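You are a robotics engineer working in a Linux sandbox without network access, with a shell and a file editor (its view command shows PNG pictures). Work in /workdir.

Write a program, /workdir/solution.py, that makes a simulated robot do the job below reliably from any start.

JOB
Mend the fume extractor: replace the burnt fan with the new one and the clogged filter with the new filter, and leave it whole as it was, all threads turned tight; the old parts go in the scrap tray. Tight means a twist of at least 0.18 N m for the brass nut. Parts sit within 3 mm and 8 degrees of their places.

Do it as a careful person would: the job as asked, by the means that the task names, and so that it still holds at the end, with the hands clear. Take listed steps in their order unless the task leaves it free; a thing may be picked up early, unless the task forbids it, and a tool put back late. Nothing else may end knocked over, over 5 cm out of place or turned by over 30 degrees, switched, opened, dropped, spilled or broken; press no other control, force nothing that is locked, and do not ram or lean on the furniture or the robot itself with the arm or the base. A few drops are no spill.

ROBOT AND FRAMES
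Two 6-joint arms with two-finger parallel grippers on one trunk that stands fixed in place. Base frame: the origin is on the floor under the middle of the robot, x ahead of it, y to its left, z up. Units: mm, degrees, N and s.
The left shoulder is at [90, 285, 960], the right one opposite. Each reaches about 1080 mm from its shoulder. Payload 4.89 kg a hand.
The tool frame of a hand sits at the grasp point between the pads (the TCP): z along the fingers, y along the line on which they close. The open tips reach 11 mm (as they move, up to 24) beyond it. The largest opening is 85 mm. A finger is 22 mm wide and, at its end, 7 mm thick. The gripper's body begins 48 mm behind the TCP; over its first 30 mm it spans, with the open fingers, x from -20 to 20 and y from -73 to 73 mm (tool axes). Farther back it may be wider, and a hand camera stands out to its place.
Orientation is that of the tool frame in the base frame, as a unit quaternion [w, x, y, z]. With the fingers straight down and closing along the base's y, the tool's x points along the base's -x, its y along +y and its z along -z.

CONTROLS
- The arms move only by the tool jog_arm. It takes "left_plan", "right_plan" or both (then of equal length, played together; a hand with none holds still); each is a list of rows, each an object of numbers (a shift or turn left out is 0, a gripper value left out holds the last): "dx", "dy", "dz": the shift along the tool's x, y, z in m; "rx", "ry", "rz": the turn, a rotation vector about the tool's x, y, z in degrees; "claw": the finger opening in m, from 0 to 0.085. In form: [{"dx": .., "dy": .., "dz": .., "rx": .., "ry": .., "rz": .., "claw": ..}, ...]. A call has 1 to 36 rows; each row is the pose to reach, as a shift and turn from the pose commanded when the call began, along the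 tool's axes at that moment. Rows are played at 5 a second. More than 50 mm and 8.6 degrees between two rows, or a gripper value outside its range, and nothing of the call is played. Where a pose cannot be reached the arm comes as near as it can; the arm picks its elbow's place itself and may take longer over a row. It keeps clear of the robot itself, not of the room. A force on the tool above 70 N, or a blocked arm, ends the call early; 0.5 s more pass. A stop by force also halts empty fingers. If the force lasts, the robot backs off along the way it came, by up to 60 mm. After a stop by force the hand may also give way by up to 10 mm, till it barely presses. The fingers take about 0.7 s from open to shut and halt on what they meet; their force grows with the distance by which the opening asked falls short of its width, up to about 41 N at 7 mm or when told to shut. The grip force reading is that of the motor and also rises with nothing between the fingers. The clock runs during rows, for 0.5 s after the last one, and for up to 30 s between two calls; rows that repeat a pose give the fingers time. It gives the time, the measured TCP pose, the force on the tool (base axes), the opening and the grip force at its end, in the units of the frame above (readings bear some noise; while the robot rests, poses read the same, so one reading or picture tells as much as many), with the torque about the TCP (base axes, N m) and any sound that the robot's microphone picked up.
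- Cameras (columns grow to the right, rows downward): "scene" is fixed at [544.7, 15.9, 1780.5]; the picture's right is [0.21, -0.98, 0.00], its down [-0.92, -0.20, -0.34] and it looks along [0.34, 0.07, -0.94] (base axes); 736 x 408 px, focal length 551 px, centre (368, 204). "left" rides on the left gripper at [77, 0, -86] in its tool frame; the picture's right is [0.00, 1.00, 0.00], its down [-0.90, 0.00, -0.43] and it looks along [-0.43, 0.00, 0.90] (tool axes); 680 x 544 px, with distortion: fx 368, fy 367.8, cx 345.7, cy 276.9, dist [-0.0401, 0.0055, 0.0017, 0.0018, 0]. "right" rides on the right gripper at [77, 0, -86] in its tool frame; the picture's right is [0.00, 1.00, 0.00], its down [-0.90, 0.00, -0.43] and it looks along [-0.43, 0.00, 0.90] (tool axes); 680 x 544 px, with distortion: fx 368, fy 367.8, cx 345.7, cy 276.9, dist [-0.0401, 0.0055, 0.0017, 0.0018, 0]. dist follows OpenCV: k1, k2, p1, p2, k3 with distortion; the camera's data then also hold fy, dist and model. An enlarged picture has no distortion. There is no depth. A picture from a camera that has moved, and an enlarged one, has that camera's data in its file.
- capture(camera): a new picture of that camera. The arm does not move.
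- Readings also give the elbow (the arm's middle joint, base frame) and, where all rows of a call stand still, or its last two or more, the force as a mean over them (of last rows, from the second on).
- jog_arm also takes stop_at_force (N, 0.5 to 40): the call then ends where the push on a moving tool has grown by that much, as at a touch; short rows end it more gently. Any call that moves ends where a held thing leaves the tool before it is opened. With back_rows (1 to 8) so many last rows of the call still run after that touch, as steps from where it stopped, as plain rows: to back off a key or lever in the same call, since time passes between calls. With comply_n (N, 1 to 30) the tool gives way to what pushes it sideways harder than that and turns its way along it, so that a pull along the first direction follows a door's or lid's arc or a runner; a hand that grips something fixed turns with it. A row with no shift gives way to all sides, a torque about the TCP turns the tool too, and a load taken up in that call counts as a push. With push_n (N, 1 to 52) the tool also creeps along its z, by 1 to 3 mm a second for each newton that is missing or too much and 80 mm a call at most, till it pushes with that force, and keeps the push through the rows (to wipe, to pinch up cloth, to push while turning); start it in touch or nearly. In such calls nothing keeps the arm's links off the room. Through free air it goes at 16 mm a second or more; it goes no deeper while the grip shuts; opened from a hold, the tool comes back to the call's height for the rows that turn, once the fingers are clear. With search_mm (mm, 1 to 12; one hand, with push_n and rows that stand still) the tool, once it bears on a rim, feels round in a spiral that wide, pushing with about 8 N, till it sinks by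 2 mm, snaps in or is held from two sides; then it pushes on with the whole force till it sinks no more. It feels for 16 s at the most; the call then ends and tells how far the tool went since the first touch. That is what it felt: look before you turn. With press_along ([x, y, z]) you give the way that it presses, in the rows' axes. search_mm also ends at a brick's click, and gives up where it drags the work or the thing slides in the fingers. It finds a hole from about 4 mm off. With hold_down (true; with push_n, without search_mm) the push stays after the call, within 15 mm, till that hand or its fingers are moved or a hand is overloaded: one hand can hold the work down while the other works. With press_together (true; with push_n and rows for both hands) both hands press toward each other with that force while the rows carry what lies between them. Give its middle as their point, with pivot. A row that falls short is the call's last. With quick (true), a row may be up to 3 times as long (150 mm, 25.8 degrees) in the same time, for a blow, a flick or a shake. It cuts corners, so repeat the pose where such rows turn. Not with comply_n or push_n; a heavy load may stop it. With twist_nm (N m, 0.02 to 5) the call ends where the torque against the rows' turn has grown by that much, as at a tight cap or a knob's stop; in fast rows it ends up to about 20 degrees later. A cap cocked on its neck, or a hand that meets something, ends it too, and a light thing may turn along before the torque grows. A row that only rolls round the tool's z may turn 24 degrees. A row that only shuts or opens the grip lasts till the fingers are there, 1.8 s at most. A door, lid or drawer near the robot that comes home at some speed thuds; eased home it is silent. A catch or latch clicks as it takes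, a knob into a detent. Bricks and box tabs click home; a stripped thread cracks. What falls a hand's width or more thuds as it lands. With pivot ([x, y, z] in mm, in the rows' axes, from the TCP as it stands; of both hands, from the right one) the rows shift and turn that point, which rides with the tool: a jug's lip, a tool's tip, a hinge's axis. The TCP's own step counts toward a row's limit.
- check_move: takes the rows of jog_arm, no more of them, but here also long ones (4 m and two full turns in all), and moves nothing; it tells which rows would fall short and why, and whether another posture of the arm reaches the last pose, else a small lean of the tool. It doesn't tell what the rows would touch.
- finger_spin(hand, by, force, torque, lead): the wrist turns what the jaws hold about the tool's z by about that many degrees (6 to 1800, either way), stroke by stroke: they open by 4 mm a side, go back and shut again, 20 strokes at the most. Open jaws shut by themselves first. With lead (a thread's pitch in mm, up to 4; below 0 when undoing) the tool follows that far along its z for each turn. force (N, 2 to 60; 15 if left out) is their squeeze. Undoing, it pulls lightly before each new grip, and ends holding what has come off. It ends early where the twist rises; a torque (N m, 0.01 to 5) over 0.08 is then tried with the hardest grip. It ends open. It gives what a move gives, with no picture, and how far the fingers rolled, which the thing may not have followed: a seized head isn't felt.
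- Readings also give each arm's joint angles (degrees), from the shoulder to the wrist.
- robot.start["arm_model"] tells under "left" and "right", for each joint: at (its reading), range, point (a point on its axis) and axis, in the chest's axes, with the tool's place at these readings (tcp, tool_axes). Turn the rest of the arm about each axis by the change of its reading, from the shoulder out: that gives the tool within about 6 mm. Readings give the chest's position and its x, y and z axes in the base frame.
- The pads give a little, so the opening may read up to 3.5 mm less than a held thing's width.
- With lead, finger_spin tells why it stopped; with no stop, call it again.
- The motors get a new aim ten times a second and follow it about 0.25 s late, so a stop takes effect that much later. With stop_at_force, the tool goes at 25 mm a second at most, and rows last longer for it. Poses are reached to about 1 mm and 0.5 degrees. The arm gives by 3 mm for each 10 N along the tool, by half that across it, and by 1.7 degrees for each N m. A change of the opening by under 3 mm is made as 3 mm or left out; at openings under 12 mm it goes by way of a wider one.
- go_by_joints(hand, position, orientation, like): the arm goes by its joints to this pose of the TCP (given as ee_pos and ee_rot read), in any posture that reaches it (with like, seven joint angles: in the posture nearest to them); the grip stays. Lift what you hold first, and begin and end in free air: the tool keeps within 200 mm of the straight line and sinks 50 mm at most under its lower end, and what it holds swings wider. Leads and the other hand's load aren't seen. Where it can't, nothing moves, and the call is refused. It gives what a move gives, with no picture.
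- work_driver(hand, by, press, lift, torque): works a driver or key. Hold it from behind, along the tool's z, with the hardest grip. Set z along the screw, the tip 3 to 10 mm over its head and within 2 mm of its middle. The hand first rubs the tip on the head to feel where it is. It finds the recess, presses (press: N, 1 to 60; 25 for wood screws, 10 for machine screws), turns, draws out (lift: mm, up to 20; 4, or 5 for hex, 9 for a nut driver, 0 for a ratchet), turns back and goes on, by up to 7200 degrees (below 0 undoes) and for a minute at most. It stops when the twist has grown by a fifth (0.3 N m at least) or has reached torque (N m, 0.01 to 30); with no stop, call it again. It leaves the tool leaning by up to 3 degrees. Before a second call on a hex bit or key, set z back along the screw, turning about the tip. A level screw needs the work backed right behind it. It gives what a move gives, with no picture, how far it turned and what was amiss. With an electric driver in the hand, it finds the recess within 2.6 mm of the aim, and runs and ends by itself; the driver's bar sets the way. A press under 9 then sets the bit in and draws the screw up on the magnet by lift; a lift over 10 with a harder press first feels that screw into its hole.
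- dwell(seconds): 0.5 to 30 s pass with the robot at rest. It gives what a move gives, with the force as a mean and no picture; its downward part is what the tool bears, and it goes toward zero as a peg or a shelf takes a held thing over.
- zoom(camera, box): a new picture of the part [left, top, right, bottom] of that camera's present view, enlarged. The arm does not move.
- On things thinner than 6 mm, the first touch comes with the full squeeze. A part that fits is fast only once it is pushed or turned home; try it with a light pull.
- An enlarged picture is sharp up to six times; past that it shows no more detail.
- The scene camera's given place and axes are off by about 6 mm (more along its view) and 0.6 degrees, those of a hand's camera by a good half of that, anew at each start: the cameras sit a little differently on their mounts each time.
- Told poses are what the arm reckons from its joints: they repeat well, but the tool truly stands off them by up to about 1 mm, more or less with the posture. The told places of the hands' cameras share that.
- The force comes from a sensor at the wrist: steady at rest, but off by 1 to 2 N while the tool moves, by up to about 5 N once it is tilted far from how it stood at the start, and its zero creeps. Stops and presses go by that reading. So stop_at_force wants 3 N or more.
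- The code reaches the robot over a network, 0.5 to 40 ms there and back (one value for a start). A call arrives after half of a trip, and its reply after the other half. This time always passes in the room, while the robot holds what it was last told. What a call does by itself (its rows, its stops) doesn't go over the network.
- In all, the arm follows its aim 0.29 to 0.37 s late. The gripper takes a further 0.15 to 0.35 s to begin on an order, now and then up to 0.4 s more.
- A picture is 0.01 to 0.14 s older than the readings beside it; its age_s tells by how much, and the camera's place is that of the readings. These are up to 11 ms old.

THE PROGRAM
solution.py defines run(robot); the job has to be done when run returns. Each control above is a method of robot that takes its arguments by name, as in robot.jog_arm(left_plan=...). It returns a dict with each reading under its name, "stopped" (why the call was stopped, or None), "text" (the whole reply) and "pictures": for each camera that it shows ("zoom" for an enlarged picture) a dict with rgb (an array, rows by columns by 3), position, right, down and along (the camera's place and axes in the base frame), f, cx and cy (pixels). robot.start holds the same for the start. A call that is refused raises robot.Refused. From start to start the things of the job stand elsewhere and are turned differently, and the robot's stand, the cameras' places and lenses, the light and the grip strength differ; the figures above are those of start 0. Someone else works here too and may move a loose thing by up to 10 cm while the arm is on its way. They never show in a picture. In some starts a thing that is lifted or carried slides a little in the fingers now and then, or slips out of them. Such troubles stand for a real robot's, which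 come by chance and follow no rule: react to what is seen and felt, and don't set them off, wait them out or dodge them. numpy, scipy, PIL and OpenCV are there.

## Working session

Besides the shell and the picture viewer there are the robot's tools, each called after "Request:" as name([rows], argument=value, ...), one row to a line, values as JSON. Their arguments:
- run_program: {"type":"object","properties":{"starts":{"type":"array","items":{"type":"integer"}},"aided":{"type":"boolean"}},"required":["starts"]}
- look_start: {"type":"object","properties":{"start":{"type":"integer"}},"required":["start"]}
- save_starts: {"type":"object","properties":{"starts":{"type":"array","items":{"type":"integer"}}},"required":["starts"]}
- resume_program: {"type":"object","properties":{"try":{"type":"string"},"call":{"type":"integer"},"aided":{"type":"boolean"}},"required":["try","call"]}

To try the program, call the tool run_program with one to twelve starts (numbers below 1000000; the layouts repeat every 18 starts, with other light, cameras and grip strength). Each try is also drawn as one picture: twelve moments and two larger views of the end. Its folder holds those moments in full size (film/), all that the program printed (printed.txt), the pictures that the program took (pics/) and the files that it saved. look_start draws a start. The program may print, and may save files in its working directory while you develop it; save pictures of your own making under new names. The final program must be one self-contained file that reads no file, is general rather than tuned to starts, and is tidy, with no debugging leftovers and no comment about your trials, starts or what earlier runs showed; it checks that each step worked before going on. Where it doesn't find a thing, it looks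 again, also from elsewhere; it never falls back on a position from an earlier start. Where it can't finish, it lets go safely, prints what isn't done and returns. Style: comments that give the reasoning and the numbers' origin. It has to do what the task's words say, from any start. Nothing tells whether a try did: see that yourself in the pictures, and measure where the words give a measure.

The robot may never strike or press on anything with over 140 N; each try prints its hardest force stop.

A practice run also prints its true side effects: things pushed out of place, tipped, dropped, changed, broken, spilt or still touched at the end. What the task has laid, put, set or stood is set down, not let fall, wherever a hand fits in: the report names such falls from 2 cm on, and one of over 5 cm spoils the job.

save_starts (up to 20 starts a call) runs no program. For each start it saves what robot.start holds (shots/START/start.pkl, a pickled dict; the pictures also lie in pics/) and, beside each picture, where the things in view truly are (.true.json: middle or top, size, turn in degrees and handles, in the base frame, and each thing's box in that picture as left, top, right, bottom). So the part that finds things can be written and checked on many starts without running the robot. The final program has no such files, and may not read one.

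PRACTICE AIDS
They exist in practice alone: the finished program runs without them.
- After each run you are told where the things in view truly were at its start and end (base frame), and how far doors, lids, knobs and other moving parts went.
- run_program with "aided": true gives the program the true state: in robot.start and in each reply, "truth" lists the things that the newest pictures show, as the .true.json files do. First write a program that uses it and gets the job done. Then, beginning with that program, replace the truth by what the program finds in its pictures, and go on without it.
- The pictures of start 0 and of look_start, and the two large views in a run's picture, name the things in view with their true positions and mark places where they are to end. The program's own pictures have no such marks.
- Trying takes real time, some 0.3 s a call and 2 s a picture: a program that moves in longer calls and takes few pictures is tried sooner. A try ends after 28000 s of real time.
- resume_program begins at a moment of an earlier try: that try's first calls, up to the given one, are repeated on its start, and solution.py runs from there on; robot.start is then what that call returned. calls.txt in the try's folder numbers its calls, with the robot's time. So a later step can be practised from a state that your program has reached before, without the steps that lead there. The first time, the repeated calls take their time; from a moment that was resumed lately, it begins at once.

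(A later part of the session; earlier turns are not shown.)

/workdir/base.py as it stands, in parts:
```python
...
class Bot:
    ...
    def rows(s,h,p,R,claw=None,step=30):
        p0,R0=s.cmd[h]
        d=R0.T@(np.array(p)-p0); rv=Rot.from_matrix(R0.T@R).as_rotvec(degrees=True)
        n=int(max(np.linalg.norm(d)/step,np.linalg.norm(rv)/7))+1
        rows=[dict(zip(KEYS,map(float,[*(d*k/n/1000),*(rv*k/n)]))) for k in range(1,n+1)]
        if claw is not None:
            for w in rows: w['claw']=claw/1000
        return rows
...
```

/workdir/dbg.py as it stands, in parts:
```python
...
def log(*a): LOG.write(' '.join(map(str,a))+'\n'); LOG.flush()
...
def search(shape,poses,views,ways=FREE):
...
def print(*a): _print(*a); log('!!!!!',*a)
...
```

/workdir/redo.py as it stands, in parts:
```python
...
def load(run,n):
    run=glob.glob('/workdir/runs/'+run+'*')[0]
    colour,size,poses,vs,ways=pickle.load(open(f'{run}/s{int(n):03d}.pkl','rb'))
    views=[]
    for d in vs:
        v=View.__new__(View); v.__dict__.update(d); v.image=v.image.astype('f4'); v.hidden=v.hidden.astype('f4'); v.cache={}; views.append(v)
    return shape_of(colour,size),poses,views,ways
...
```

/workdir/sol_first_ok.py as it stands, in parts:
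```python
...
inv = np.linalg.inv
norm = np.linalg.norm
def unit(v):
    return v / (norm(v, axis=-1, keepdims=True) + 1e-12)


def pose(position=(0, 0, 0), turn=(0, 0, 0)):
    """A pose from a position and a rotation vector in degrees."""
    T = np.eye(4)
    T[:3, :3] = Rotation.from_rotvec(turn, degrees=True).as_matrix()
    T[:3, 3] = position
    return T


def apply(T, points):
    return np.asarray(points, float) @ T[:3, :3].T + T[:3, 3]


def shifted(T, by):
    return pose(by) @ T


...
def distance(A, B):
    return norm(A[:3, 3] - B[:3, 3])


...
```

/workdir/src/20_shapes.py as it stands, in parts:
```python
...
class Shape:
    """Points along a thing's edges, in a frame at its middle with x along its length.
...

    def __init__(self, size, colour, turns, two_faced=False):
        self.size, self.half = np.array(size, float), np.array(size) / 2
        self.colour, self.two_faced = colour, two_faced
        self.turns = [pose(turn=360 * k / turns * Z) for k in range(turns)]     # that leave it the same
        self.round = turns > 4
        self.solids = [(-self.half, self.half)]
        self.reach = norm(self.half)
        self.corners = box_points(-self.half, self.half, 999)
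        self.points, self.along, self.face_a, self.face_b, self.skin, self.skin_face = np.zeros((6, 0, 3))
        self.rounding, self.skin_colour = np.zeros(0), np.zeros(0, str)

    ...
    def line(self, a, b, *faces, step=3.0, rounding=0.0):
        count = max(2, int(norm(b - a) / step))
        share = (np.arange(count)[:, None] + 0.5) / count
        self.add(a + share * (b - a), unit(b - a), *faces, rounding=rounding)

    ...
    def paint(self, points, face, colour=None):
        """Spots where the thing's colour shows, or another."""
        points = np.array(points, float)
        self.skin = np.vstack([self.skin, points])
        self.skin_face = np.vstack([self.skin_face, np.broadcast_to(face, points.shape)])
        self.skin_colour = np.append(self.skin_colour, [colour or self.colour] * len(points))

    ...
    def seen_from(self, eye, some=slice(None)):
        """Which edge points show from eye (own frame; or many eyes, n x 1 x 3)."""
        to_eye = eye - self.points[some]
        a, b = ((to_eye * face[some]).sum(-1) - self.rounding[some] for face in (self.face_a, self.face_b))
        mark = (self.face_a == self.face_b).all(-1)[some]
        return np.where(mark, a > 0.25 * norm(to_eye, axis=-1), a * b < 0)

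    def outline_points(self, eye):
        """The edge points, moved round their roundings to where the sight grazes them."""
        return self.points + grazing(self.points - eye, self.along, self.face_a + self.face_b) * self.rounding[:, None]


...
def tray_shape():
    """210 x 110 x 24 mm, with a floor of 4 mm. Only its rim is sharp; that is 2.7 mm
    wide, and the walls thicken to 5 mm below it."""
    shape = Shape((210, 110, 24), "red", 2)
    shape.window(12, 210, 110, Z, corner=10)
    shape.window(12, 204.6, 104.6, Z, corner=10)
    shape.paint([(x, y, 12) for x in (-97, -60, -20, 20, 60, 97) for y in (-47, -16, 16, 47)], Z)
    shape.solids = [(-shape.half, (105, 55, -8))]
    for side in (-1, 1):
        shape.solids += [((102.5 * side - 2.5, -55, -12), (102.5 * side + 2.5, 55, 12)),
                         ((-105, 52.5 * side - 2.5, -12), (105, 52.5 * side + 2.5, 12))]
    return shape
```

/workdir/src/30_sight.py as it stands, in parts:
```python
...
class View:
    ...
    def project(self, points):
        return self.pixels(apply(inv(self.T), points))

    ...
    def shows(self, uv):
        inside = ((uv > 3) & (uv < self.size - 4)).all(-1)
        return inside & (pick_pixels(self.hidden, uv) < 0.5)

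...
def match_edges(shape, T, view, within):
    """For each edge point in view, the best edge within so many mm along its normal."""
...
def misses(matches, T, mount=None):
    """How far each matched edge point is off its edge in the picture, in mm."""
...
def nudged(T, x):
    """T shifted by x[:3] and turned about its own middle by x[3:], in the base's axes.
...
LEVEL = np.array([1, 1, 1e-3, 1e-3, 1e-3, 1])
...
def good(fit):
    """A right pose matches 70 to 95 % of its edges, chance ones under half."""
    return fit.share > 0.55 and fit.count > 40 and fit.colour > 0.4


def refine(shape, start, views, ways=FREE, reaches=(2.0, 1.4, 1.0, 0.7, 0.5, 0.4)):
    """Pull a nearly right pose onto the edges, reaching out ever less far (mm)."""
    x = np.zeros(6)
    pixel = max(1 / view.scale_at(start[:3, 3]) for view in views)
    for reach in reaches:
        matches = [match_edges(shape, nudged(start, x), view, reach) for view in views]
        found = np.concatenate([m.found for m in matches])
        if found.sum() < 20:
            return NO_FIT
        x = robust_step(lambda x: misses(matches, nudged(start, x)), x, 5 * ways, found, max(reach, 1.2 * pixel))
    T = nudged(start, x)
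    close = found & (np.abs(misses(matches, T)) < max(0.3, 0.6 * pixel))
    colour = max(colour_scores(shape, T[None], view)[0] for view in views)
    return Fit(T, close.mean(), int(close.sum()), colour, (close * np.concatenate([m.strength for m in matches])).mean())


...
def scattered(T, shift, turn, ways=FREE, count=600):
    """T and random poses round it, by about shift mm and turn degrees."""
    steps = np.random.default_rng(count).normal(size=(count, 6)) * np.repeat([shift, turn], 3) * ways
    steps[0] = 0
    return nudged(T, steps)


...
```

```bash
cd /workdir; for s in 37 38 44 45 48 49 52 53; do echo == $s; grep -E " red 210" runs/022_start$s/log.txt | cut -c1-110 | head -14; done; cat js.py redo.py
```

```text
== 37
   #15 spot red 210 [ 837.3 -306.1  774.6] y90.1 t0.0 s0.76 n161 c1.00 q0.64  | from [ 771.  -213.7  774.3]
   #16 spot red 210 [ 836.4 -321.7  773.1] y90.0 t0.0 s0.91 n311 c1.00 q0.77  | from [ 743.  -379.6  774.3]
   #17 spot red 210 [ 836.3 -321.5  773.1] y-89.9 t0.0 s0.83 n302 c1.00 q0.72  | from [ 762.6 -227.5  774.3]
   #18 spot red 210 [ 833.2 -314.4  763. ] y-90.0 t0.0 s0.86 n181 c0.93 q0.74  | from [ 926.2 -252.6  774.3]
   #19 spot red 210 [856.4 -75.8 780.9] y90.2 t0.0 s0.62 n124 c0.01 q0.37 BAD | from [ 815.5 -187.5  774.3]
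   #20 confirm red 210 [ 836.3 -321.3  774.3] y90.1 t0.0 s0.49 n358 c1.00 q0.41 BAD | from [ 836.4 -321.7  774
   #21 confirm red 210 [ 836.3 -321.6  774.3] y-89.9 t0.0 s0.47 n344 c1.00 q0.40 BAD | from [ 836.3 -321.5  77
   #22 spot red 210 [ 836.1 -320.3  750.5] y90.1 t0.0 s0.81 n90 c1.00 q0.61  | from [ 792.6 -202.9  774.3]
   #23 confirm red 210 [ 836.2 -321.8  774.3] y90.1 t0.0 s0.46 n336 c1.00 q0.37 BAD | from [ 836.1 -320.3  774
   #24 spot red 210 [ 850.2 -298.2  710. ] y-0.0 t0.0 s0.93 n114 c0.85 q0.75  | from [ 878.6 -273.2  774.3]
   #25 spot red 210 [ 836.9 -317.7  773.8] y90.1 t0.0 s0.68 n246 c1.00 q0.63  | from [ 908.5 -240.9  774.3]
   #26 confirm red 210 [ 836.3 -321.3  774.3] y90.1 t0.0 s0.55 n402 c1.00 q0.46  | from [ 836.9 -317.7  774.3]
   #96 track red 210 [ 836.2 -321.4  774.3] y-90.0 t0.0 s0.51 n114 c0.90 q0.40 BAD | from [ 836.3 -321.3  774.
   #97 spot red 210 [ 843.  -434.8  766.2] y-84.2 t0.0 s0.29 n59 c1.00 q0.17 BAD | from [ 959.2 -400.9  774.3]
== 38
   #15 spot red 210 [ 886.2 -220.7  773.1] y-90.1 t0.0 s0.91 n288 c1.00 q0.78  | from [ 849.5 -174.2  774.4]
   #16 spot red 210 [ 888.3 -237.6  742.5] y-89.4 t0.0 s0.49 n50 c0.91 q0.42 BAD | from [ 960.5 -146.7  774.4]
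   #17 spot red 210 [1011.5  337.6  793. ] y89.9 t0.0 s0.67 n155 c0.00 q0.53 BAD | from [1030.3  262.9  774.4]
   #18 spot red 210 [ 886.5 -220.7  772.6] y-90.1 t0.0 s0.94 n217 c1.00 q0.79  | from [ 848.8 -115.1  774.4]
   #19 spot red 210 [ 887.  -220.2  772.8] y-90.1 t0.0 s0.88 n321 c0.98 q0.80  | from [ 876.  -141.8  774.4]
   #20 confirm red 210 [ 886.7 -219.8  774.4] y-90.2 t0.0 s0.54 n395 c1.00 q0.48 BAD | from [ 887.  -220.2  77
   #21 confirm red 210 [ 886.6 -220.   774.4] y-90.1 t0.0 s0.57 n417 c1.00 q0.53  | from [ 886.2 -220.7  774.4
   #94 track red 210 [ 886.9 -220.5  774.4] y89.6 t0.0 s0.44 n59 c0.68 q0.30 BAD | from [ 886.6 -220.   774.4]
   #95 spot red 210 [ 897.3 -338.4  745.8] y-80.3 t0.0 s0.29 n58 c1.00 q0.23 BAD | from [ 932.2 -303.8  774.4]
   #96 spot red 210 [ 879.5 -222.7  791.3] y-90.0 t0.0 s0.47 n170 c0.40 q0.40 BAD | from [ 915.2 -246.7  774.4
   #97 spot red 210 [ 879.8 -220.   773.8] y-90.2 t0.0 s0.45 n164 c0.49 q0.40 BAD | from [ 905.1 -157.5  774.4
   #98 spot red 210 [ 886.8 -220.   789.2] y89.8 t0.0 s0.88 n321 c0.95 q0.80  | from [ 911.4 -296.3  774.4]
   #99 confirm red 210 [ 886.6 -219.7  774.4] y89.9 t0.0 s0.78 n301 c1.00 q0.72  | from [ 886.8 -220.   774.4]
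   #121 track red 210 [ 887.1 -220.2  774.4] y89.9 t0.0 s0.57 n133 c0.81 q0.46  | from [ 886.6 -219.7  774.4]
== 44
   #15 spot red 210 [ 785.7 -323.2  769.5] y-89.9 t0.0 s0.83 n176 c1.00 q0.72  | from [ 732.1 -258.   773.8]
   #16 spot red 210 [ 788.1 -321.1  748.7] y90.0 t0.0 s0.77 n277 c1.00 q0.64  | from [ 698.7 -286.9  773.8]
   #17 spot red 210 [ 787.  -320.1  772.9] y-89.9 t0.0 s0.89 n322 c1.00 q0.80  | from [ 875.7 -249.1  773.8]
   #18 spot red 210 [ 782.5 -313.6  762.2] y89.9 t0.0 s0.79 n163 c0.95 q0.64  | from [ 893.5 -233.7  773.8]
   #19 spot red 210 [805.4 -74.3 781.1] y-90.0 t0.0 s0.64 n152 c0.00 q0.45 BAD | from [ 761.2 -188.4  773.8]
   #20 confirm red 210 [ 787.6 -320.8  773.8] y-90.1 t0.0 s0.52 n379 c1.00 q0.44 BAD | from [ 787.  -320.1  77
   #21 confirm red 210 [ 787.5 -320.5  773.8] y90.3 t0.0 s0.47 n345 c1.00 q0.38 BAD | from [ 788.1 -321.1  773
   #22 spot red 210 [ 787.6 -321.2  746.9] y90.1 t0.0 s0.80 n88 c1.00 q0.65  | from [ 769.4 -261.2  773.8]
   #23 confirm red 210 [ 787.7 -321.   773.8] y90.0 t0.0 s0.49 n357 c1.00 q0.41 BAD | from [ 787.6 -321.2  773
   #24 spot red 210 [ 776.7 -326.6  729.6] y-90.1 t0.0 s0.80 n88 c0.93 q0.59  | from [ 869.6 -236.1  773.8]
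   #25 spot red 210 [ 785.6 -316.8  773.4] y89.9 t0.0 s0.64 n232 c1.00 q0.60  | from [ 763.7 -304.3  773.8]
   #26 confirm red 210 [ 786.2 -320.9  773.7] y90.2 t0.0 s0.44 n318 c1.00 q0.39 BAD | from [ 785.6 -316.8  773
   #27 spot red 210 [ 794.5 -306.6  761.9] y-90.4 t0.0 s0.53 n194 c1.00 q0.50 BAD | from [ 763.6 -355.5  773.8
   #28 confirm red 210 [ 786.7 -321.   773.7] y-89.9 t0.0 s0.52 n382 c1.00 q0.48 BAD | from [ 794.5 -306.6  77
== 45
   #15 spot red 210 [ 833.3 -177.9  763.3] y-90.1 t0.0 s1.00 n248 c1.00 q0.89  | from [ 771.1 -146.6  774.5]
   #16 spot red 210 [782.3 -81.8 787.2] y179.8 t0.0 s0.57 n80 c0.55 q0.45  | from [890.7 -78.8 774.5]
   #17 spot red 210 [961.8 388.3 795.4] y-90.1 t0.0 s0.53 n121 c0.00 q0.36 BAD | from [984.1 314.  774.5]
   #18 spot red 210 [ 836.6 -170.5  773.6] y-90.0 t0.0 s0.94 n220 c1.00 q0.84  | from [ 731.2 -166.6  774.5]
   #19 spot red 210 [ 836.9 -170.5  773.4] y90.0 t0.0 s0.94 n343 c0.96 q0.86  | from [ 932.3 -117.2  774.5]
   #20 confirm red 210 [ 837.  -170.4  774.5] y89.9 t0.0 s0.73 n532 c1.00 q0.64  | from [ 836.9 -170.5  774.5]
   #94 track red 210 [ 836.6 -169.3  774.5] y90.0 t0.0 s0.55 n87 c1.00 q0.47  | from [ 837.  -170.4  774.5]
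   #112 track red 210 [ 836.9 -170.   774.5] y90.0 t0.0 s0.50 n60 c0.65 q0.39 BAD | from [ 836.6 -169.3  774.5
   #113 spot red 210 [ 835.1 -125.2  765. ] y-90.1 t0.0 s0.60 n176 c0.76 q0.50  | from [ 868.6 -102.8  774.5]
   #114 confirm red 210 [ 840.  -170.3  774.5] y-90.0 t0.0 s0.71 n361 c1.00 q0.62  | from [ 835.1 -125.2  774.
   #124 track red 210 [ 839.9 -170.   774.5] y90.3 t0.0 s0.48 n72 c0.72 q0.36 BAD | from [ 840.  -170.3  774.5
   #125 spot red 210 [ 835.1 -123.8  765.1] y-90.1 t0.0 s0.57 n168 c0.61 q0.49  | from [ 919.  -152.   774.5]
   #126 confirm red 210 [ 839.8 -170.2  774.5] y-90.0 t0.0 s0.71 n359 c1.00 q0.62  | from [ 835.1 -123.8  774.
   #131 track red 210 [ 837.2 -170.3  774.5] y90.0 t0.0 s0.84 n306 c1.00 q0.79  | from [ 839.8 -170.2  774.5]
== 48
   #15 spot red 210 [ 786.6 -355.3  774.3] y-90.2 t0.0 s0.72 n146 c1.00 q0.63  | from [ 894.9 -279.6  774.7]
   #16 spot red 210 [ 788.6 -373.9  749. ] y-90.2 t0.0 s0.80 n273 c1.00 q0.68  | from [ 703.1 -422.2  774.7]
   #17 spot red 210 [ 787.3 -370.3  773.5] y90.0 t0.0 s0.91 n330 c1.00 q0.82  | from [ 720.6 -440.9  774.7]
   #18 spot red 210 [ 782.8 -363.6  762.8] y89.8 t0.0 s0.84 n174 c0.95 q0.69  | from [ 758.5 -250.5  774.7]
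   #19 spot red 210 [913.7 172.5 776.7] y89.9 t0.0 s0.61 n131 c0.00 q0.49 BAD | from [926.5  75.4 774.7]
   #20 confirm red 210 [ 787.5 -370.7  774.7] y89.9 t0.0 s0.54 n396 c1.00 q0.48 BAD | from [ 787.3 -370.3  774
   #21 confirm red 210 [ 787.5 -370.3  774.6] y-90.5 t0.0 s0.40 n290 c1.00 q0.35 BAD | from [ 788.6 -373.9  77
   #22 spot red 210 [ 789.6 -372.7  742.9] y-90.1 t0.0 s0.74 n84 c1.00 q0.60  | from [ 861.4 -311.7  774.7]
   #23 confirm red 210 [ 787.1 -370.5  774.6] y-90.0 t0.0 s0.49 n358 c1.00 q0.44 BAD | from [ 789.6 -372.7  77
   #24 spot red 210 [ 778.6 -375.8  737.2] y90.1 t0.0 s0.81 n108 c1.00 q0.59  | from [ 882.8 -312.1  774.7]
   #25 spot red 210 [ 786.  -366.2  775.1] y-90.1 t0.0 s0.60 n219 c1.00 q0.56  | from [ 714.5 -279.7  774.7]
   #26 confirm red 210 [ 787.  -367.6  774.7] y-90.0 t0.0 s0.38 n277 c1.00 q0.36 BAD | from [ 786.  -366.2  77
   #27 spot red 210 [ 799.3 -366.7  732.7] y89.5 t0.0 s0.55 n202 c1.00 q0.51  | from [ 765.3 -451.9  774.7]
   #28 spot red 210 [ 825.4 -193.4  731.2] y86.7 t0.0 s0.27 n82 c0.09 q0.21 BAD | from [ 862.  -270.1  774.7]
== 49
   #15 spot red 210 [ 682.4 -178.5  762. ] y90.0 t0.0 s0.92 n229 c1.00 q0.72  | from [ 635.7 -191.1  774.5]
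   #16 spot red 210 [ 679.8 -188.9  745.1] y87.0 t0.0 s0.42 n47 c0.69 q0.30 BAD | from [768.3 -98.2 774.5]
   #17 spot red 210 [808.3 278.8 792.5] y-90.1 t0.0 s0.34 n125 c0.00 q0.22 BAD | from [823.3 309.6 774.5]
   #18 spot red 210 [ 684.1 -170.7  773.3] y-89.9 t0.0 s0.70 n165 c1.00 q0.60  | from [ 630.9 -115.1  774.5]
   #19 spot red 210 [ 687.4 -170.4  773.7] y90.1 t0.0 s0.98 n357 c0.98 q0.90  | from [ 629.1 -211.2  774.5]
   #20 confirm red 210 [ 687.4 -170.4  774.5] y90.1 t0.0 s0.72 n526 c1.00 q0.65  | from [ 687.4 -170.4  774.5]
   #93 track red 210 [ 687.3 -171.5  774.5] y-89.9 t0.0 s0.53 n80 c1.00 q0.47 BAD | from [ 687.4 -170.4  774.5
   #94 spot red 210 [ 687.7 -286.6  765.1] y-93.1 t0.0 s0.30 n61 c0.85 q0.24 BAD | from [ 742.9 -261.   774.5]
   #95 spot red 210 [688.3 -47.6 781.9] y89.9 t0.0 s0.51 n111 c0.66 q0.33 BAD | from [ 772.8 -123.6  774.5]
   #96 confirm red 210 [687.2 -86.1 774.5] y89.6 t0.0 s0.50 n161 c0.87 q0.42 BAD | from [688.3 -47.6 774.5]
   #97 spot red 210 [ 687.1 -170.4  773.5] y-90.0 t0.0 s0.71 n257 c0.59 q0.58  | from [ 813.4 -182.1  774.5]
   #98 confirm red 210 [ 687.  -170.4  774.5] y-90.0 t0.0 s0.71 n342 c1.00 q0.64  | from [ 687.1 -170.4  774.5
   #108 track red 210 [ 687.1 -171.2  774.5] y-89.9 t0.0 s0.59 n91 c1.00 q0.52  | from [ 687.  -170.4  774.5]
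   #126 track red 210 [ 687.3 -171.   774.5] y-90.2 t0.0 s0.46 n68 c0.63 q0.37 BAD | from [ 687.1 -171.2  774.
== 52
   #21 spot red 210 [ 734.8 -361.6  765.2] y89.9 t0.0 s0.74 n151 c0.98 q0.59  | from [ 628.  -412.   774.6]
   #22 spot red 210 [ 737.3 -370.5  773.7] y-90.0 t0.0 s0.90 n296 c1.00 q0.81  | from [ 664.8 -293.2  774.6]
   #23 spot red 210 [ 737.8 -370.2  773.6] y-90.0 t0.0 s0.94 n341 c1.00 q0.85  | from [ 670.9 -315.9  774.6]
   #24 spot red 210 [ 730.9 -382.2  747.2] y89.9 t0.0 s0.64 n100 c0.74 q0.57  | from [ 765.6 -286.1  774.6]
   #25 spot red 210 [ 741.  -323.   783.3] y95.8 t0.0 s0.47 n65 c0.47 q0.42 BAD | from [ 679.9 -231.8  774.6]
   #26 confirm red 210 [ 737.3 -370.   774.6] y-90.0 t0.0 s0.51 n372 c1.00 q0.47 BAD | from [ 737.8 -370.2  77
   #27 confirm red 210 [ 737.7 -370.   774.6] y-90.1 t0.0 s0.54 n396 c1.00 q0.50 BAD | from [ 737.3 -370.5  77
   #28 spot red 210 [ 749.5 -382.1  747.1] y-90.0 t0.0 s0.96 n97 c0.92 q0.76  | from [ 807.6 -301.5  774.6]
   #29 confirm red 210 [ 737.8 -370.   774.6] y-90.0 t0.0 s0.64 n468 c1.00 q0.55  | from [ 749.5 -382.1  774.6
   #99 track red 210 [ 737.5 -370.8  774.6] y90.2 t0.0 s0.64 n98 c1.00 q0.50  | from [ 737.8 -370.   774.6]
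   #117 track red 210 [ 737.8 -378.2  774.6] y89.9 t0.0 s0.47 n75 c0.86 q0.36 BAD | from [ 737.5 -370.8  774.6
   #118 spot red 210 [ 737.9 -415.2  773.5] y90.0 t0.0 s0.71 n208 c0.62 q0.63  | from [ 773.8 -485.7  774.6]
   #119 confirm red 210 [ 737.7 -370.3  774.6] y90.0 t0.0 s0.85 n470 c1.00 q0.78  | from [ 737.9 -415.2  774.6
   #129 track red 210 [ 738.  -370.3  774.6] y89.9 t0.0 s0.48 n73 c0.75 q0.37 BAD | from [ 737.7 -370.3  774.6
== 53
   #15 spot red 210 [ 687.3 -220.1  774.4] y-90.0 t0.0 s0.96 n234 c1.00 q0.81  | from [ 808.3 -144.4  774.5]
   #16 spot red 210 [ 688.2 -224.1  754.5] y90.1 t0.0 s0.60 n53 c0.91 q0.48  | from [ 651.3 -100.9  774.5]
   #17 spot red 210 [808.8 339.1 793.1] y-90.1 t0.0 s0.47 n131 c0.00 q0.31 BAD | from [830.2 270.2 774.5]
   #18 spot red 210 [ 686.4 -219.9  774.1] y89.7 t0.0 s0.79 n180 c1.00 q0.68  | from [ 583.5 -108.6  774.5]
   #19 spot red 210 [ 687.8 -219.9  773.3] y-90.3 t0.0 s0.98 n357 c1.00 q0.90  | from [ 617.7 -246.7  774.5]
   #20 confirm red 210 [ 687.4 -220.   774.5] y-90.3 t0.0 s0.62 n455 c1.00 q0.58  | from [ 687.8 -219.9  774.5
   #90 track red 210 [ 687.6 -219.5  774.5] y89.9 t0.0 s0.58 n112 c1.00 q0.51  | from [ 687.4 -220.   774.5]
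   #108 track red 210 [ 688.  -220.1  774.5] y89.6 t0.0 s0.46 n74 c0.72 q0.39 BAD | from [ 687.6 -219.5  774.5
   #109 spot red 210 [ 687.6 -265.2  773.2] y89.8 t0.0 s0.70 n205 c0.66 q0.64  | from [ 786.3 -302.1  774.5]
   #110 confirm red 210 [ 687.4 -220.4  774.5] y90.0 t0.0 s0.74 n383 c1.00 q0.70  | from [ 687.6 -265.2  774.5
   #120 track red 210 [ 687.9 -220.3  774.5] y89.6 t0.0 s0.53 n80 c0.72 q0.42 BAD | from [ 687.4 -220.4  774.5
   #121 spot red 210 [ 687.4 -265.6  773.2] y-90.2 t0.0 s0.70 n203 c0.57 q0.64  | from [ 791.6 -344.4  774.5]
   #122 confirm red 210 [ 687.4 -220.3  774.4] y-90.1 t0.0 s0.78 n415 c1.00 q0.74  | from [ 687.4 -265.6  774.
   #128 track red 210 [ 687.8 -220.3  774.4] y89.8 t0.0 s0.82 n128 c0.90 q0.74  | from [ 687.4 -220.3  774.4]
import sys,cv2,numpy as np,glob
# js.py run n1 n2 ... -> view/a.png
run=glob.glob('runs/'+sys.argv[1]+'*')[0]
ims=[cv2.imread(f'{run}/s{int(n):03d}.jpg') for n in sys.argv[2:]]
tiles=[]
for n,im in zip(sys.argv[2:],ims):
    for k in range(0,im.shape[1]-100,680):
        t=np.zeros((544,680,3),'u1'); p=im[:,k:k+680]; t[:p.shape[0],:p.shape[1]]=p
        cv2.putText(t,n,(5,25),0,.8,(0,255,255),2); tiles.append(t)
c=2 if len(tiles)<=4 else 3
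while len(tiles)%c and len(tiles)>1: tiles.append(np.zeros_like(tiles[0]))
c=min(c,len(tiles))
cv2.imwrite('view/a.png',np.vstack([np.hstack(tiles[i:i+c]) for i in range(0,len(tiles),c)]))
# redo.py run n... : repeat saved searches with the present code, draw to view/a.png
import sys,glob,pickle,time
for f in sorted(glob.glob('/workdir/src/*.py')): exec(open(f).read())
np.set_printoptions(precision=1,suppress=True,linewidth=200)
def shape_of(colour,size):
    for sh in (case_shape(),fan_shape('brown','brown'),fan_shape('blue','black'),plate_shape(14,'yellow',43.7),plate_shape(16,'tan'),plate_shape(16,'white'),plate_shape(10,'teal'),nut_shape(),tray_shape()):
        if sh.colour==colour and abs(sh.size[0]-size[0])<2: return sh
def load(run,n):
    run=glob.glob('/workdir/runs/'+run+'*')[0]
    colour,size,poses,vs,ways=pickle.load(open(f'{run}/s{int(n):03d}.pkl','rb'))
    views=[]
    for d in vs:
        v=View.__new__(View); v.__dict__.update(d); v.image=v.image.astype('f4'); v.hidden=v.hidden.astype('f4'); v.cache={}; views.append(v)
    return shape_of(colour,size),poses,views,ways
def overlay(shape,T,v,k=1):
    im=v.image.astype('u1').copy(); im[v.hidden>0]=im[v.hidden>0]*0.7
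    im=cv2.resize(im,None,fx=k,fy=k,interpolation=cv2.INTER_CUBIC)
    if T is not None:
        m=match_edges(shape,T,v,.4); uv=(v.project(apply(T,m.points))+.5)*k-.5; ok=m.found&(np.abs(misses([m],T))<max(0.3,.6/v.scale_at(T[:3,3])))
        for p,o in zip(uv,ok): cv2.circle(im,(int(p[0]*16),int(p[1]*16)),14,(0,255,0) if o else (255,0,0),-1,cv2.LINE_AA,4)
    return im
def brief(T): return 'None' if T is None else '%s y%.1f t%.1f'%(T[:3,3],yaw_of(T),tilt_of(T))
def sheet(tiles):
    c=min(len(tiles),2 if len(tiles)<=4 else 3)
    while len(tiles)%c: tiles.append(np.zeros_like(tiles[0]))
    cv2.imwrite('/workdir/view/a.png',np.vstack([np.hstack(tiles[i:i+c]) for i in range(0,len(tiles),c)])[...,::-1])
if __name__=='__main__':
    tiles=[]
    for n in sys.argv[2:]:
        shape,poses,views,ways=load(sys.argv[1],n); t0=time.time()
        fit=search(shape,poses,views,ways); print(n,shape.colour,brief(fit.T),'s%.2f n%d c%.2f q%.2f'%fit[1:],'%.2fs'%(time.time()-t0),'from',brief(poses[0]))
        tiles+=[overlay(shape,fit.T,v) for v in views]
    sheet(tiles)
```

```bash
cd /workdir && python js.py 022_start53 108 120 20 
```

```text
(no output)
```

View /workdir/view/a.png

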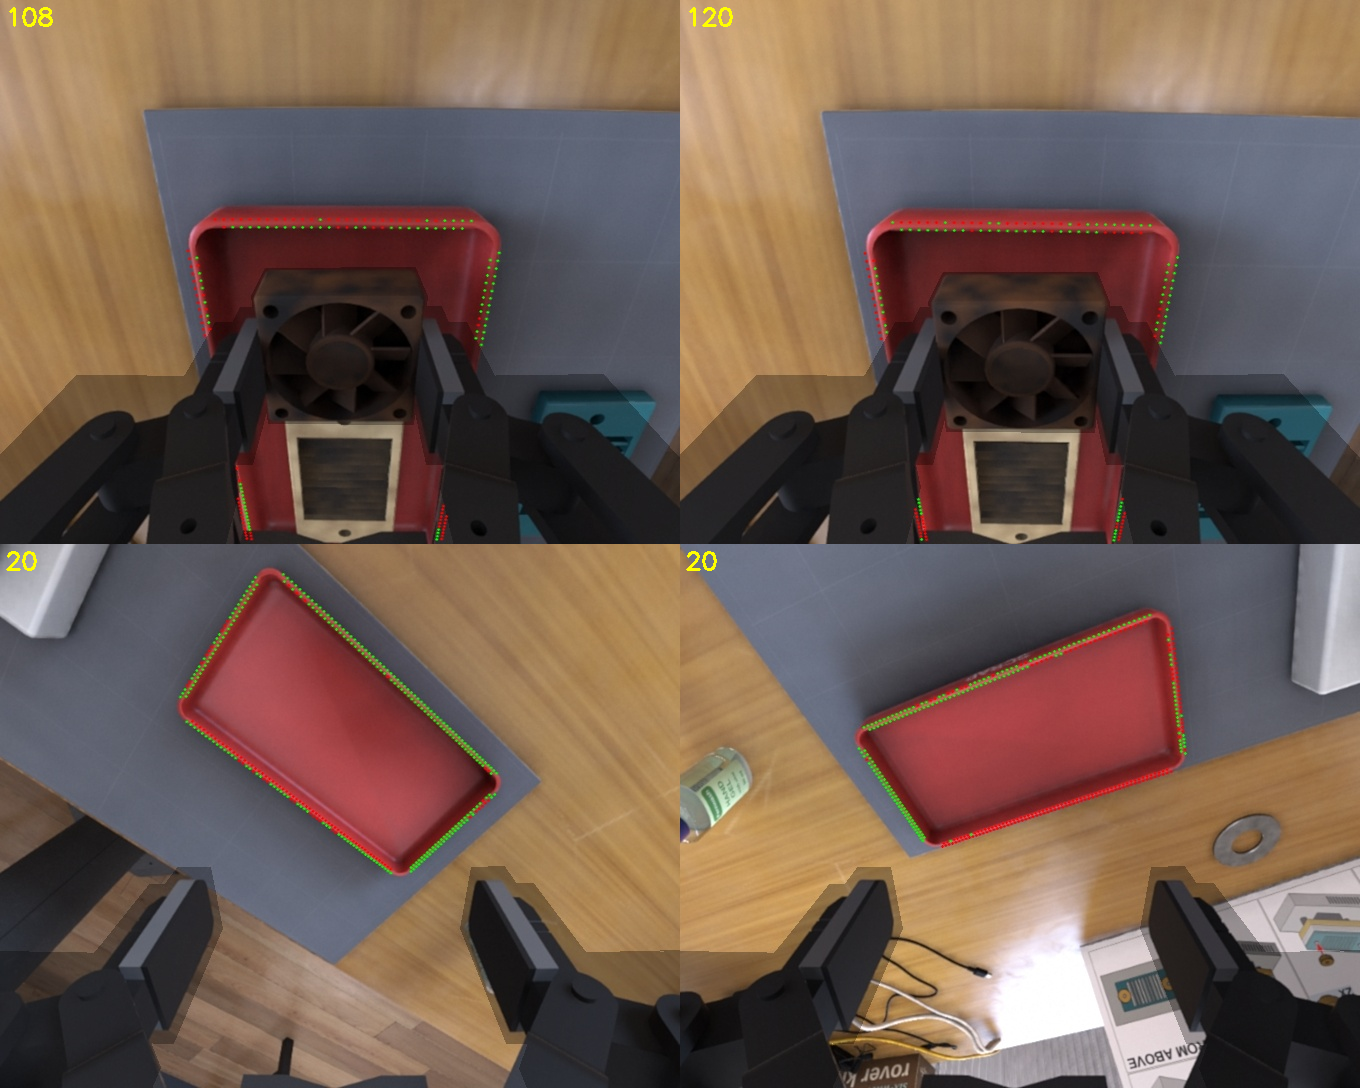

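```bash
cd /workdir && cat > tray_t.py <<'E'
import sys,re,os
exec(open('redo.py').read().split("if __name__")[0])
CENT={0:(867,50),2:(867,50),4:(867,50),10:(867,50),1:(817,-50),3:(817,-50),11:(817,-50),15:(817,-50),5:(717,0),7:(717,0),6:(667,-100),8:(767,-50),9:(817,100),14:(817,100),12:(767,-100),13:(667,100),16:(717,-100),17:(667,50)}
items=[]
for run in sorted(glob.glob('runs/02[12]_*')):
    st=int(run.split('start')[1]); c=CENT[st%18]; true=np.array([c[0]+20,c[1]-270,774.])
    k=0
    for l in open(run+'/log.txt'):
        m=re.match(r'\s+#(\d+) (\w+) red 210',l)
        if m and os.path.exists(f'{run}/s{int(m[1]):03d}.pkl'):
            items.append((os.path.basename(run),int(m[1]),m[2],true))
if __name__=='__main__':
    print(len(items)); import collections; print(collections.Counter((i[0],i[2]) for i in items))
E
python tray_t.py
```

```text
82
Counter({('022_start49', 'track'): 13, ('022_start52', 'track'): 12, ('022_start53', 'track'): 12, ('022_start48', 'confirm'): 8, ('022_start44', 'confirm'): 7, ('022_start37', 'confirm'): 5, ('022_start37', 'track'): 5, ('022_start45', 'track'): 4, ('022_start53', 'confirm'): 3, ('021_start12', 'track'): 2, ('021_start9', 'track'): 2, ('022_start52', 'confirm'): 2, ('021_start0', 'track'): 1, ('021_start12', 'confirm'): 1, ('021_start6', 'track'): 1, ('021_start9', 'confirm'): 1, ('022_start38', 'confirm'): 1, ('022_start38', 'track'): 1, ('022_start49', 'confirm'): 1})
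```

```bash
cd /workdir && cat > tray_t2.py <<'E'
exec(open('tray_t.py').read().split("if __name__")[0])
from scipy.optimize import least_squares
def tray_shape2(L=210,W=110,top=12,r=1.35,Li=None,Wi=None,rb=3,Lb=None,Wb=None,bottom=True):
    shape = Shape((210, 110, 24), "red", 2)
    Li,Wi=Li or L-4*r,Wi or W-4*r; Lb,Wb=Lb or L,Wb or W
    shape.kind=[]
    for side,(out,run) in itertools.product((-1,1),((X,Y),(Y,X))):
        out=side*out; end=run*(shape.half-11)
        for k,(mid,faces,rr) in enumerate(((out*(np.array([L,W,0])/2-r)+(top-r)*Z,(Z,out),r),(out*(np.array([Li,Wi,0])/2+r)+(top-r)*Z,(Z,-out),r),(out*(np.array([Lb,Wb,0])/2-rb)+(-12+rb)*Z,(-Z,out),rb))):
            if k==2 and not bottom: continue
            n=len(shape.points); shape.line(mid-end,mid+end,*faces,rounding=rr); shape.kind+=[k]*(len(shape.points)-n)
    shape.kind=np.array(shape.kind)
    shape.paint([(x, y, 12) for x in (-97, -60, -20, 20, 60, 97) for y in (-47, -16, 16, 47)], Z)
    return shape
if __name__=='__main__':
  sh=tray_shape2(); rows=[]
  for run,n,who,true in items:
    _,poses,views,ways=load(run,n)
    if norm(poses[0][:2,3]-true[:2])>6: continue
    T=pose(np.append(true[:2],poses[0][2,3]),90*Z)
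    for v in views:
        eye=apply(inv(T),v.T[:3,3]); pts=sh.outline_points(eye); uv=v.project(apply(T,pts)); keep=sh.seen_from(eye)&v.shows(uv)
        m=match_edges(sh,T,v,2.5); r=misses([m],T)
        # sign: positive = picture edge lies outward
        out=(sh.face_b*np.where(sh.kind==1,-1,1)[:,None])[keep]
        d=(v.project(apply(T,m.points+out*.1))-v.project(apply(T,m.points))); s=np.sign((d*m.normals).sum(1))
        sight=unit(m.points-eye); ang=np.degrees(np.arctan2((sight*out).sum(1),-sight[:,2]))
        rows.append(np.column_stack([sh.kind[keep],ang,-r*s,m.found,np.abs(out[:,0])]))
  R=np.vstack(rows)
  for k in range(3):
    for a in range(-60,70,12):
        q=R[(R[:,0]==k)&(R[:,1]>=a)&(R[:,1]<a+12)]
        if len(q)>30: f=q[q[:,3]>0]; print(k,a,len(q),'found %.2f'%q[:,3].mean(),np.round(np.percentile(f[:,2],[10,25,50,75,90]),2).tolist())
E
python tray_t2.py
```

```text
Traceback (most recent call last):
  File "/workdir/tray_t2.py", line 1, in <module>
    exec(open('tray_t.py').read().split("if __name__")[0])
    ~~~~^^^^^^^^^^^^^^^^^^^^^^^^^^^^^^^^^^^^^^^^^^^^^^^^^^
  File "<string>", line 2
    exec(open('redo.py').read().split("
                                      ^
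SyntaxError: unterminated string literal (detected at line 2)
```

```bash
cd /workdir && sed -i 's/^exec(open(.redo.py.*/from redo import */' tray_t.py && sed -i 's/^exec(open(.tray_t.py.*/from tray_t import */' tray_t2.py && python tray_t2.py
```

```text
0 0 521 found 1.00 [-0.59, -0.27, -0.08, 0.26, 0.8]
0 12 2749 found 0.96 [-1.03, -0.28, 0.14, 0.55, 0.83]
0 24 4565 found 1.00 [-0.81, -0.51, -0.21, 0.28, 0.52]
0 36 459 found 1.00 [-0.77, -0.46, -0.3, -0.13, 0.7]
0 60 138 found 1.00 [-1.58, -1.21, -0.62, -0.09, 0.36]
1 -24 1643 found 1.00 [-0.71, -0.26, 0.1, 0.53, 0.81]
1 -12 1724 found 1.00 [-0.73, -0.42, 0.03, 0.62, 1.01]
2 -24 1366 found 1.00 [-0.94, -0.77, -0.53, -0.14, 0.46]
2 -12 2001 found 1.00 [-0.63, -0.35, -0.06, 0.56, 1.17]
```

```bash
cd /workdir && python - <<'E'
p='src/20_shapes.py'; s=open(p).read()
s=s.replace('''    def __init__(self, size, colour, turns, two_faced=False):
        self.size, self.half = np.array(size, float), np.array(size) / 2
        self.colour, self.two_faced = colour, two_faced
''','''    def __init__(self, size, colour, turns, two_faced=False, tolerance=0.3):
        self.size, self.half = np.array(size, float), np.array(size) / 2
        self.colour, self.two_faced = colour, two_faced
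        self.tolerance = tolerance      # mm by which an edge in a picture may miss its place
''')
old=s[s.index('    """210 x 110 x 24 mm'):s.index('    shape.paint([(x, y, 12) for x in (-97')]
new='''    """210 x 110 x 24 mm, with a floor of 4 mm. Its rim is a soft bead, 5.4 mm wide."""
    shape = Shape((210, 110, 24), "red", 2, tolerance=0.9)
    for side, (across, run) in itertools.product((-1, 1), ((X, Y), (Y, X))):
        out, end = side * across, run * (shape.half - 11)
        for inset, z, faces, rounding in ((1.35, 10.65, (Z, out), 1.35), (4.05, 10.65, (Z, -out), 1.35),
                                          (3.3, -9, (-Z, out), 3.0)):
            middle = out * (shape.half - inset) + z * Z
            shape.line(middle - end, middle + end, *faces, rounding=rounding)
'''
s=s.replace(old,new); open(p,'w').write(s)
p='src/30_sight.py'; s=open(p).read()
s=s.replace('''    for reach in reaches:
        matches = [match_edges(shape, nudged(start, x), view, reach)''','''    for reach in np.maximum(reaches, 1.3 * shape.tolerance):
        matches = [match_edges(shape, nudged(start, x), view, reach)''')
s=s.replace("< max(0.3, 0.6 * pixel))","< max(shape.tolerance, 0.6 * pixel))")
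open(p,'w').write(s)
E
sed -i 's/<max(0.3,.6\/v/<max(shape.tolerance,.6\/v/' redo.py dbg.py
cat > tray_t3.py <<'E'
from tray_t import *
sh=tray_shape(); rng=np.random.default_rng(0)
for run,n,who,true in items[::2]:
    _,poses,views,ways=load(run,n)
    T=pose(np.append(true[:2],poses[0][2,3]),90*Z)
    f=search(sh,poses if who=='confirm' else scattered(T,3,2.5,LEVEL),views,LEVEL)
    out='%s %d %s err %s s%.2f n%d c%.2f |'%(run,n,who,f.T[:2,3]-true[:2],f.share,f.count,f.colour)
    if who=='track':
      for d in ((30,0),(0,30),(0,-30),(0,70),(0,-70),(-50,50)):
        S=shifted(T,d+(0,)); g=search(sh,scattered(S,3,2.5,LEVEL),views,LEVEL)
        out+=' -' if g.T is None else ' %.0f:%.2f/%d%s'%(distance(g.T,T),g.share,g.count,'*' if good(g) and distance(g.T,T)>3 else '')
    print(out)
E
python tray_t3.py
```

```text
021_start0 164 track err [-0.2  0.1] s0.82 n65 c0.39 | 29:0.64/55 10:0.83/53* 45:0.75/110 76:0.85/39 44:0.66/94 74:0.51/37
021_start12 302 confirm err [ 4.8 84.1] s0.46 n128 c0.79 |
021_start6 115 track err [1.3 0.5] s0.91 n68 c0.31 | 14:0.68/51* 1:0.91/69 37:0.69/79 78:0.75/42 73:0.49/58 68:0.58/19
021_start9 192 confirm err [ -5.3 126.7] s0.41 n99 c0.87 |
022_start37 20 confirm err [-0.7 -1.3] s0.85 n416 c1.00 |
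022_start37 23 confirm err [-0.9 -1.4] s0.88 n428 c1.00 |
022_start37 109 track err [-0.9 -1.5] s0.89 n143 c1.00 | 2:0.94/148 30:0.86/56* 32:0.85/110* 69:0.79/31 69:0.74/58* 68:0.57/51*
022_start37 169 track err [-0.1 -0.6] s0.89 n125 c1.00 | 2:0.97/149 6:0.87/118* 2:0.97/149 67:0.73/57* 68:0.91/30 42:0.68/73*
022_start37 207 confirm err [ 2.2 -1.4] s0.82 n309 c1.00 |
022_start38 20 confirm err [-0.2  0.1] s0.90 n383 c1.00 |
022_start44 20 confirm err [-0.2 -0.6] s0.79 n384 c1.00 |
022_start44 23 confirm err [-0.  -0.7] s0.85 n416 c1.00 |
022_start44 28 confirm err [-0.  -0.7] s0.92 n451 c1.00 |
022_start44 34 confirm err [-0.1 -0.6] s0.86 n419 c1.00 |
022_start45 124 track err [-0.3 -0.2] s0.85 n88 c0.63 | 6:0.84/90* 5:0.93/99* 7:0.82/81* 70:0.61/61 77:0.70/39 49:0.54/80
022_start45 187 track err [ 0.7 -0.4] s0.85 n88 c0.72 | 6:0.94/101* 6:0.95/104* 2:0.86/90 69:0.67/68 65:0.69/38 48:0.66/82
022_start48 21 confirm err [ 0.4 -0.2] s0.91 n387 c1.00 |
022_start48 26 confirm err [ 0.4 -0.3] s0.89 n436 c1.00 |
022_start48 34 confirm err [ 0.4 -0.3] s0.85 n417 c1.00 |
022_start48 41 confirm err [ 0.5 -0.3] s0.87 n423 c1.00 |
022_start49 96 confirm err [  0.7 123.7] s0.31 n65 c0.81 |
022_start49 138 track err [-0.4  0.1] s1.00 n77 c0.79 | 7:1.00/78* 30:1.00/68* 30:0.75/77* 58:0.98/60* 70:0.75/95* 63:0.78/50*
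022_start49 204 track err [-0.3  0.1] s1.00 n77 c0.79 | 8:0.95/75* 30:1.00/66* 32:0.78/80* 56:0.97/58* 70:0.77/97* 61:0.80/51*
022_start49 270 track err [-0.2  0.1] s1.00 n77 c0.79 | 2:1.00/78 30:1.00/66* 23:0.84/79* 57:0.95/57* 71:0.77/97* 63:0.74/51*
022_start49 331 track err [0.1 0.1] s0.84 n86 c0.63 | 3:0.75/78 9:0.77/84* 41:0.66/97* 65:0.56/32 71:0.64/65 60:0.48/31
022_start49 401 track err [-0.2 -0. ] s0.79 n81 c0.63 | 29:0.60/64* 3:0.82/85* 42:0.62/90 67:0.80/68 71:0.60/61 57:0.46/30
022_start49 479 track err [-0.8 -3.1] s0.79 n84 c0.62 | 7:0.84/93* 9:0.76/74* 42:0.69/107 68:0.64/44* 70:0.60/61 76:0.51/27
022_start52 27 confirm err [ 0.6 -0.1] s0.90 n385 c1.00 |
022_start52 129 track err [ 0.1 -3.1] s0.86 n90 c0.66 | 3:0.84/89* 3:0.84/89* 41:0.52/65 71:0.68/19 72:0.45/38 -
022_start52 193 track err [0.6 0.1] s1.00 n78 c0.79 | 6:1.00/77* 30:1.00/68* 30:0.76/78* 59:0.83/50* 59:0.76/80* 63:0.33/21
022_start52 253 track err [0.7 0.2] s0.66 n71 c0.74 | 4:0.70/77* 4:0.78/84* 41:0.52/67 74:0.76/19 43:0.56/74* -
022_start52 320 track err [0.5 0.1] s1.00 n78 c0.64 | 1:1.00/78 30:1.00/68* 30:0.77/79* 58:0.83/50* 65:0.80/81* 63:0.35/25
022_start52 389 track err [ 0.2 -2.8] s0.86 n90 c0.56 | 9:0.77/85* 3:0.87/91 42:0.45/63 69:0.56/14 72:0.48/49 -
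022_start52 453 track err [ 0.6 -2.7] s0.84 n87 c0.58 | 3:0.82/85 3:0.83/86 41:0.48/67 72:0.75/21 71:0.52/53 -
022_start53 120 track err [1.8 0.1] s0.81 n83 c0.72 | 2:0.78/80 2:0.80/82 36:0.61/91* 80:0.85/23 71:0.46/46 -
022_start53 184 track err [-0.4  0.6] s0.68 n69 c0.64 | 5:0.80/83* 5:0.76/79* 42:0.64/93* 61:0.89/24 70:0.48/48 -
022_start53 221 track err [ 2.5 -3.6] s0.82 n87 c0.72 | 4:0.80/85* 4:0.81/86* 41:0.68/102* 103:0.49/38 71:0.47/47 -
022_start53 281 track err [ 1.8 -2.5] s0.77 n81 c0.62 | 3:0.74/78* 3:0.78/82* 36:0.59/88* 62:0.93/26 70:0.47/47 -
022_start53 341 track err [-0.3  0.4] s0.73 n76 c0.73 | 7:0.77/85* 3:0.83/89 42:0.68/103* 63:0.65/40 70:0.49/49 -
022_start53 373 confirm err [  0.3 -56.5] s0.50 n156 c0.68 |
022_start53 407 confirm err [   9.3 -112.9] s0.27 n64 c0.58 |
```

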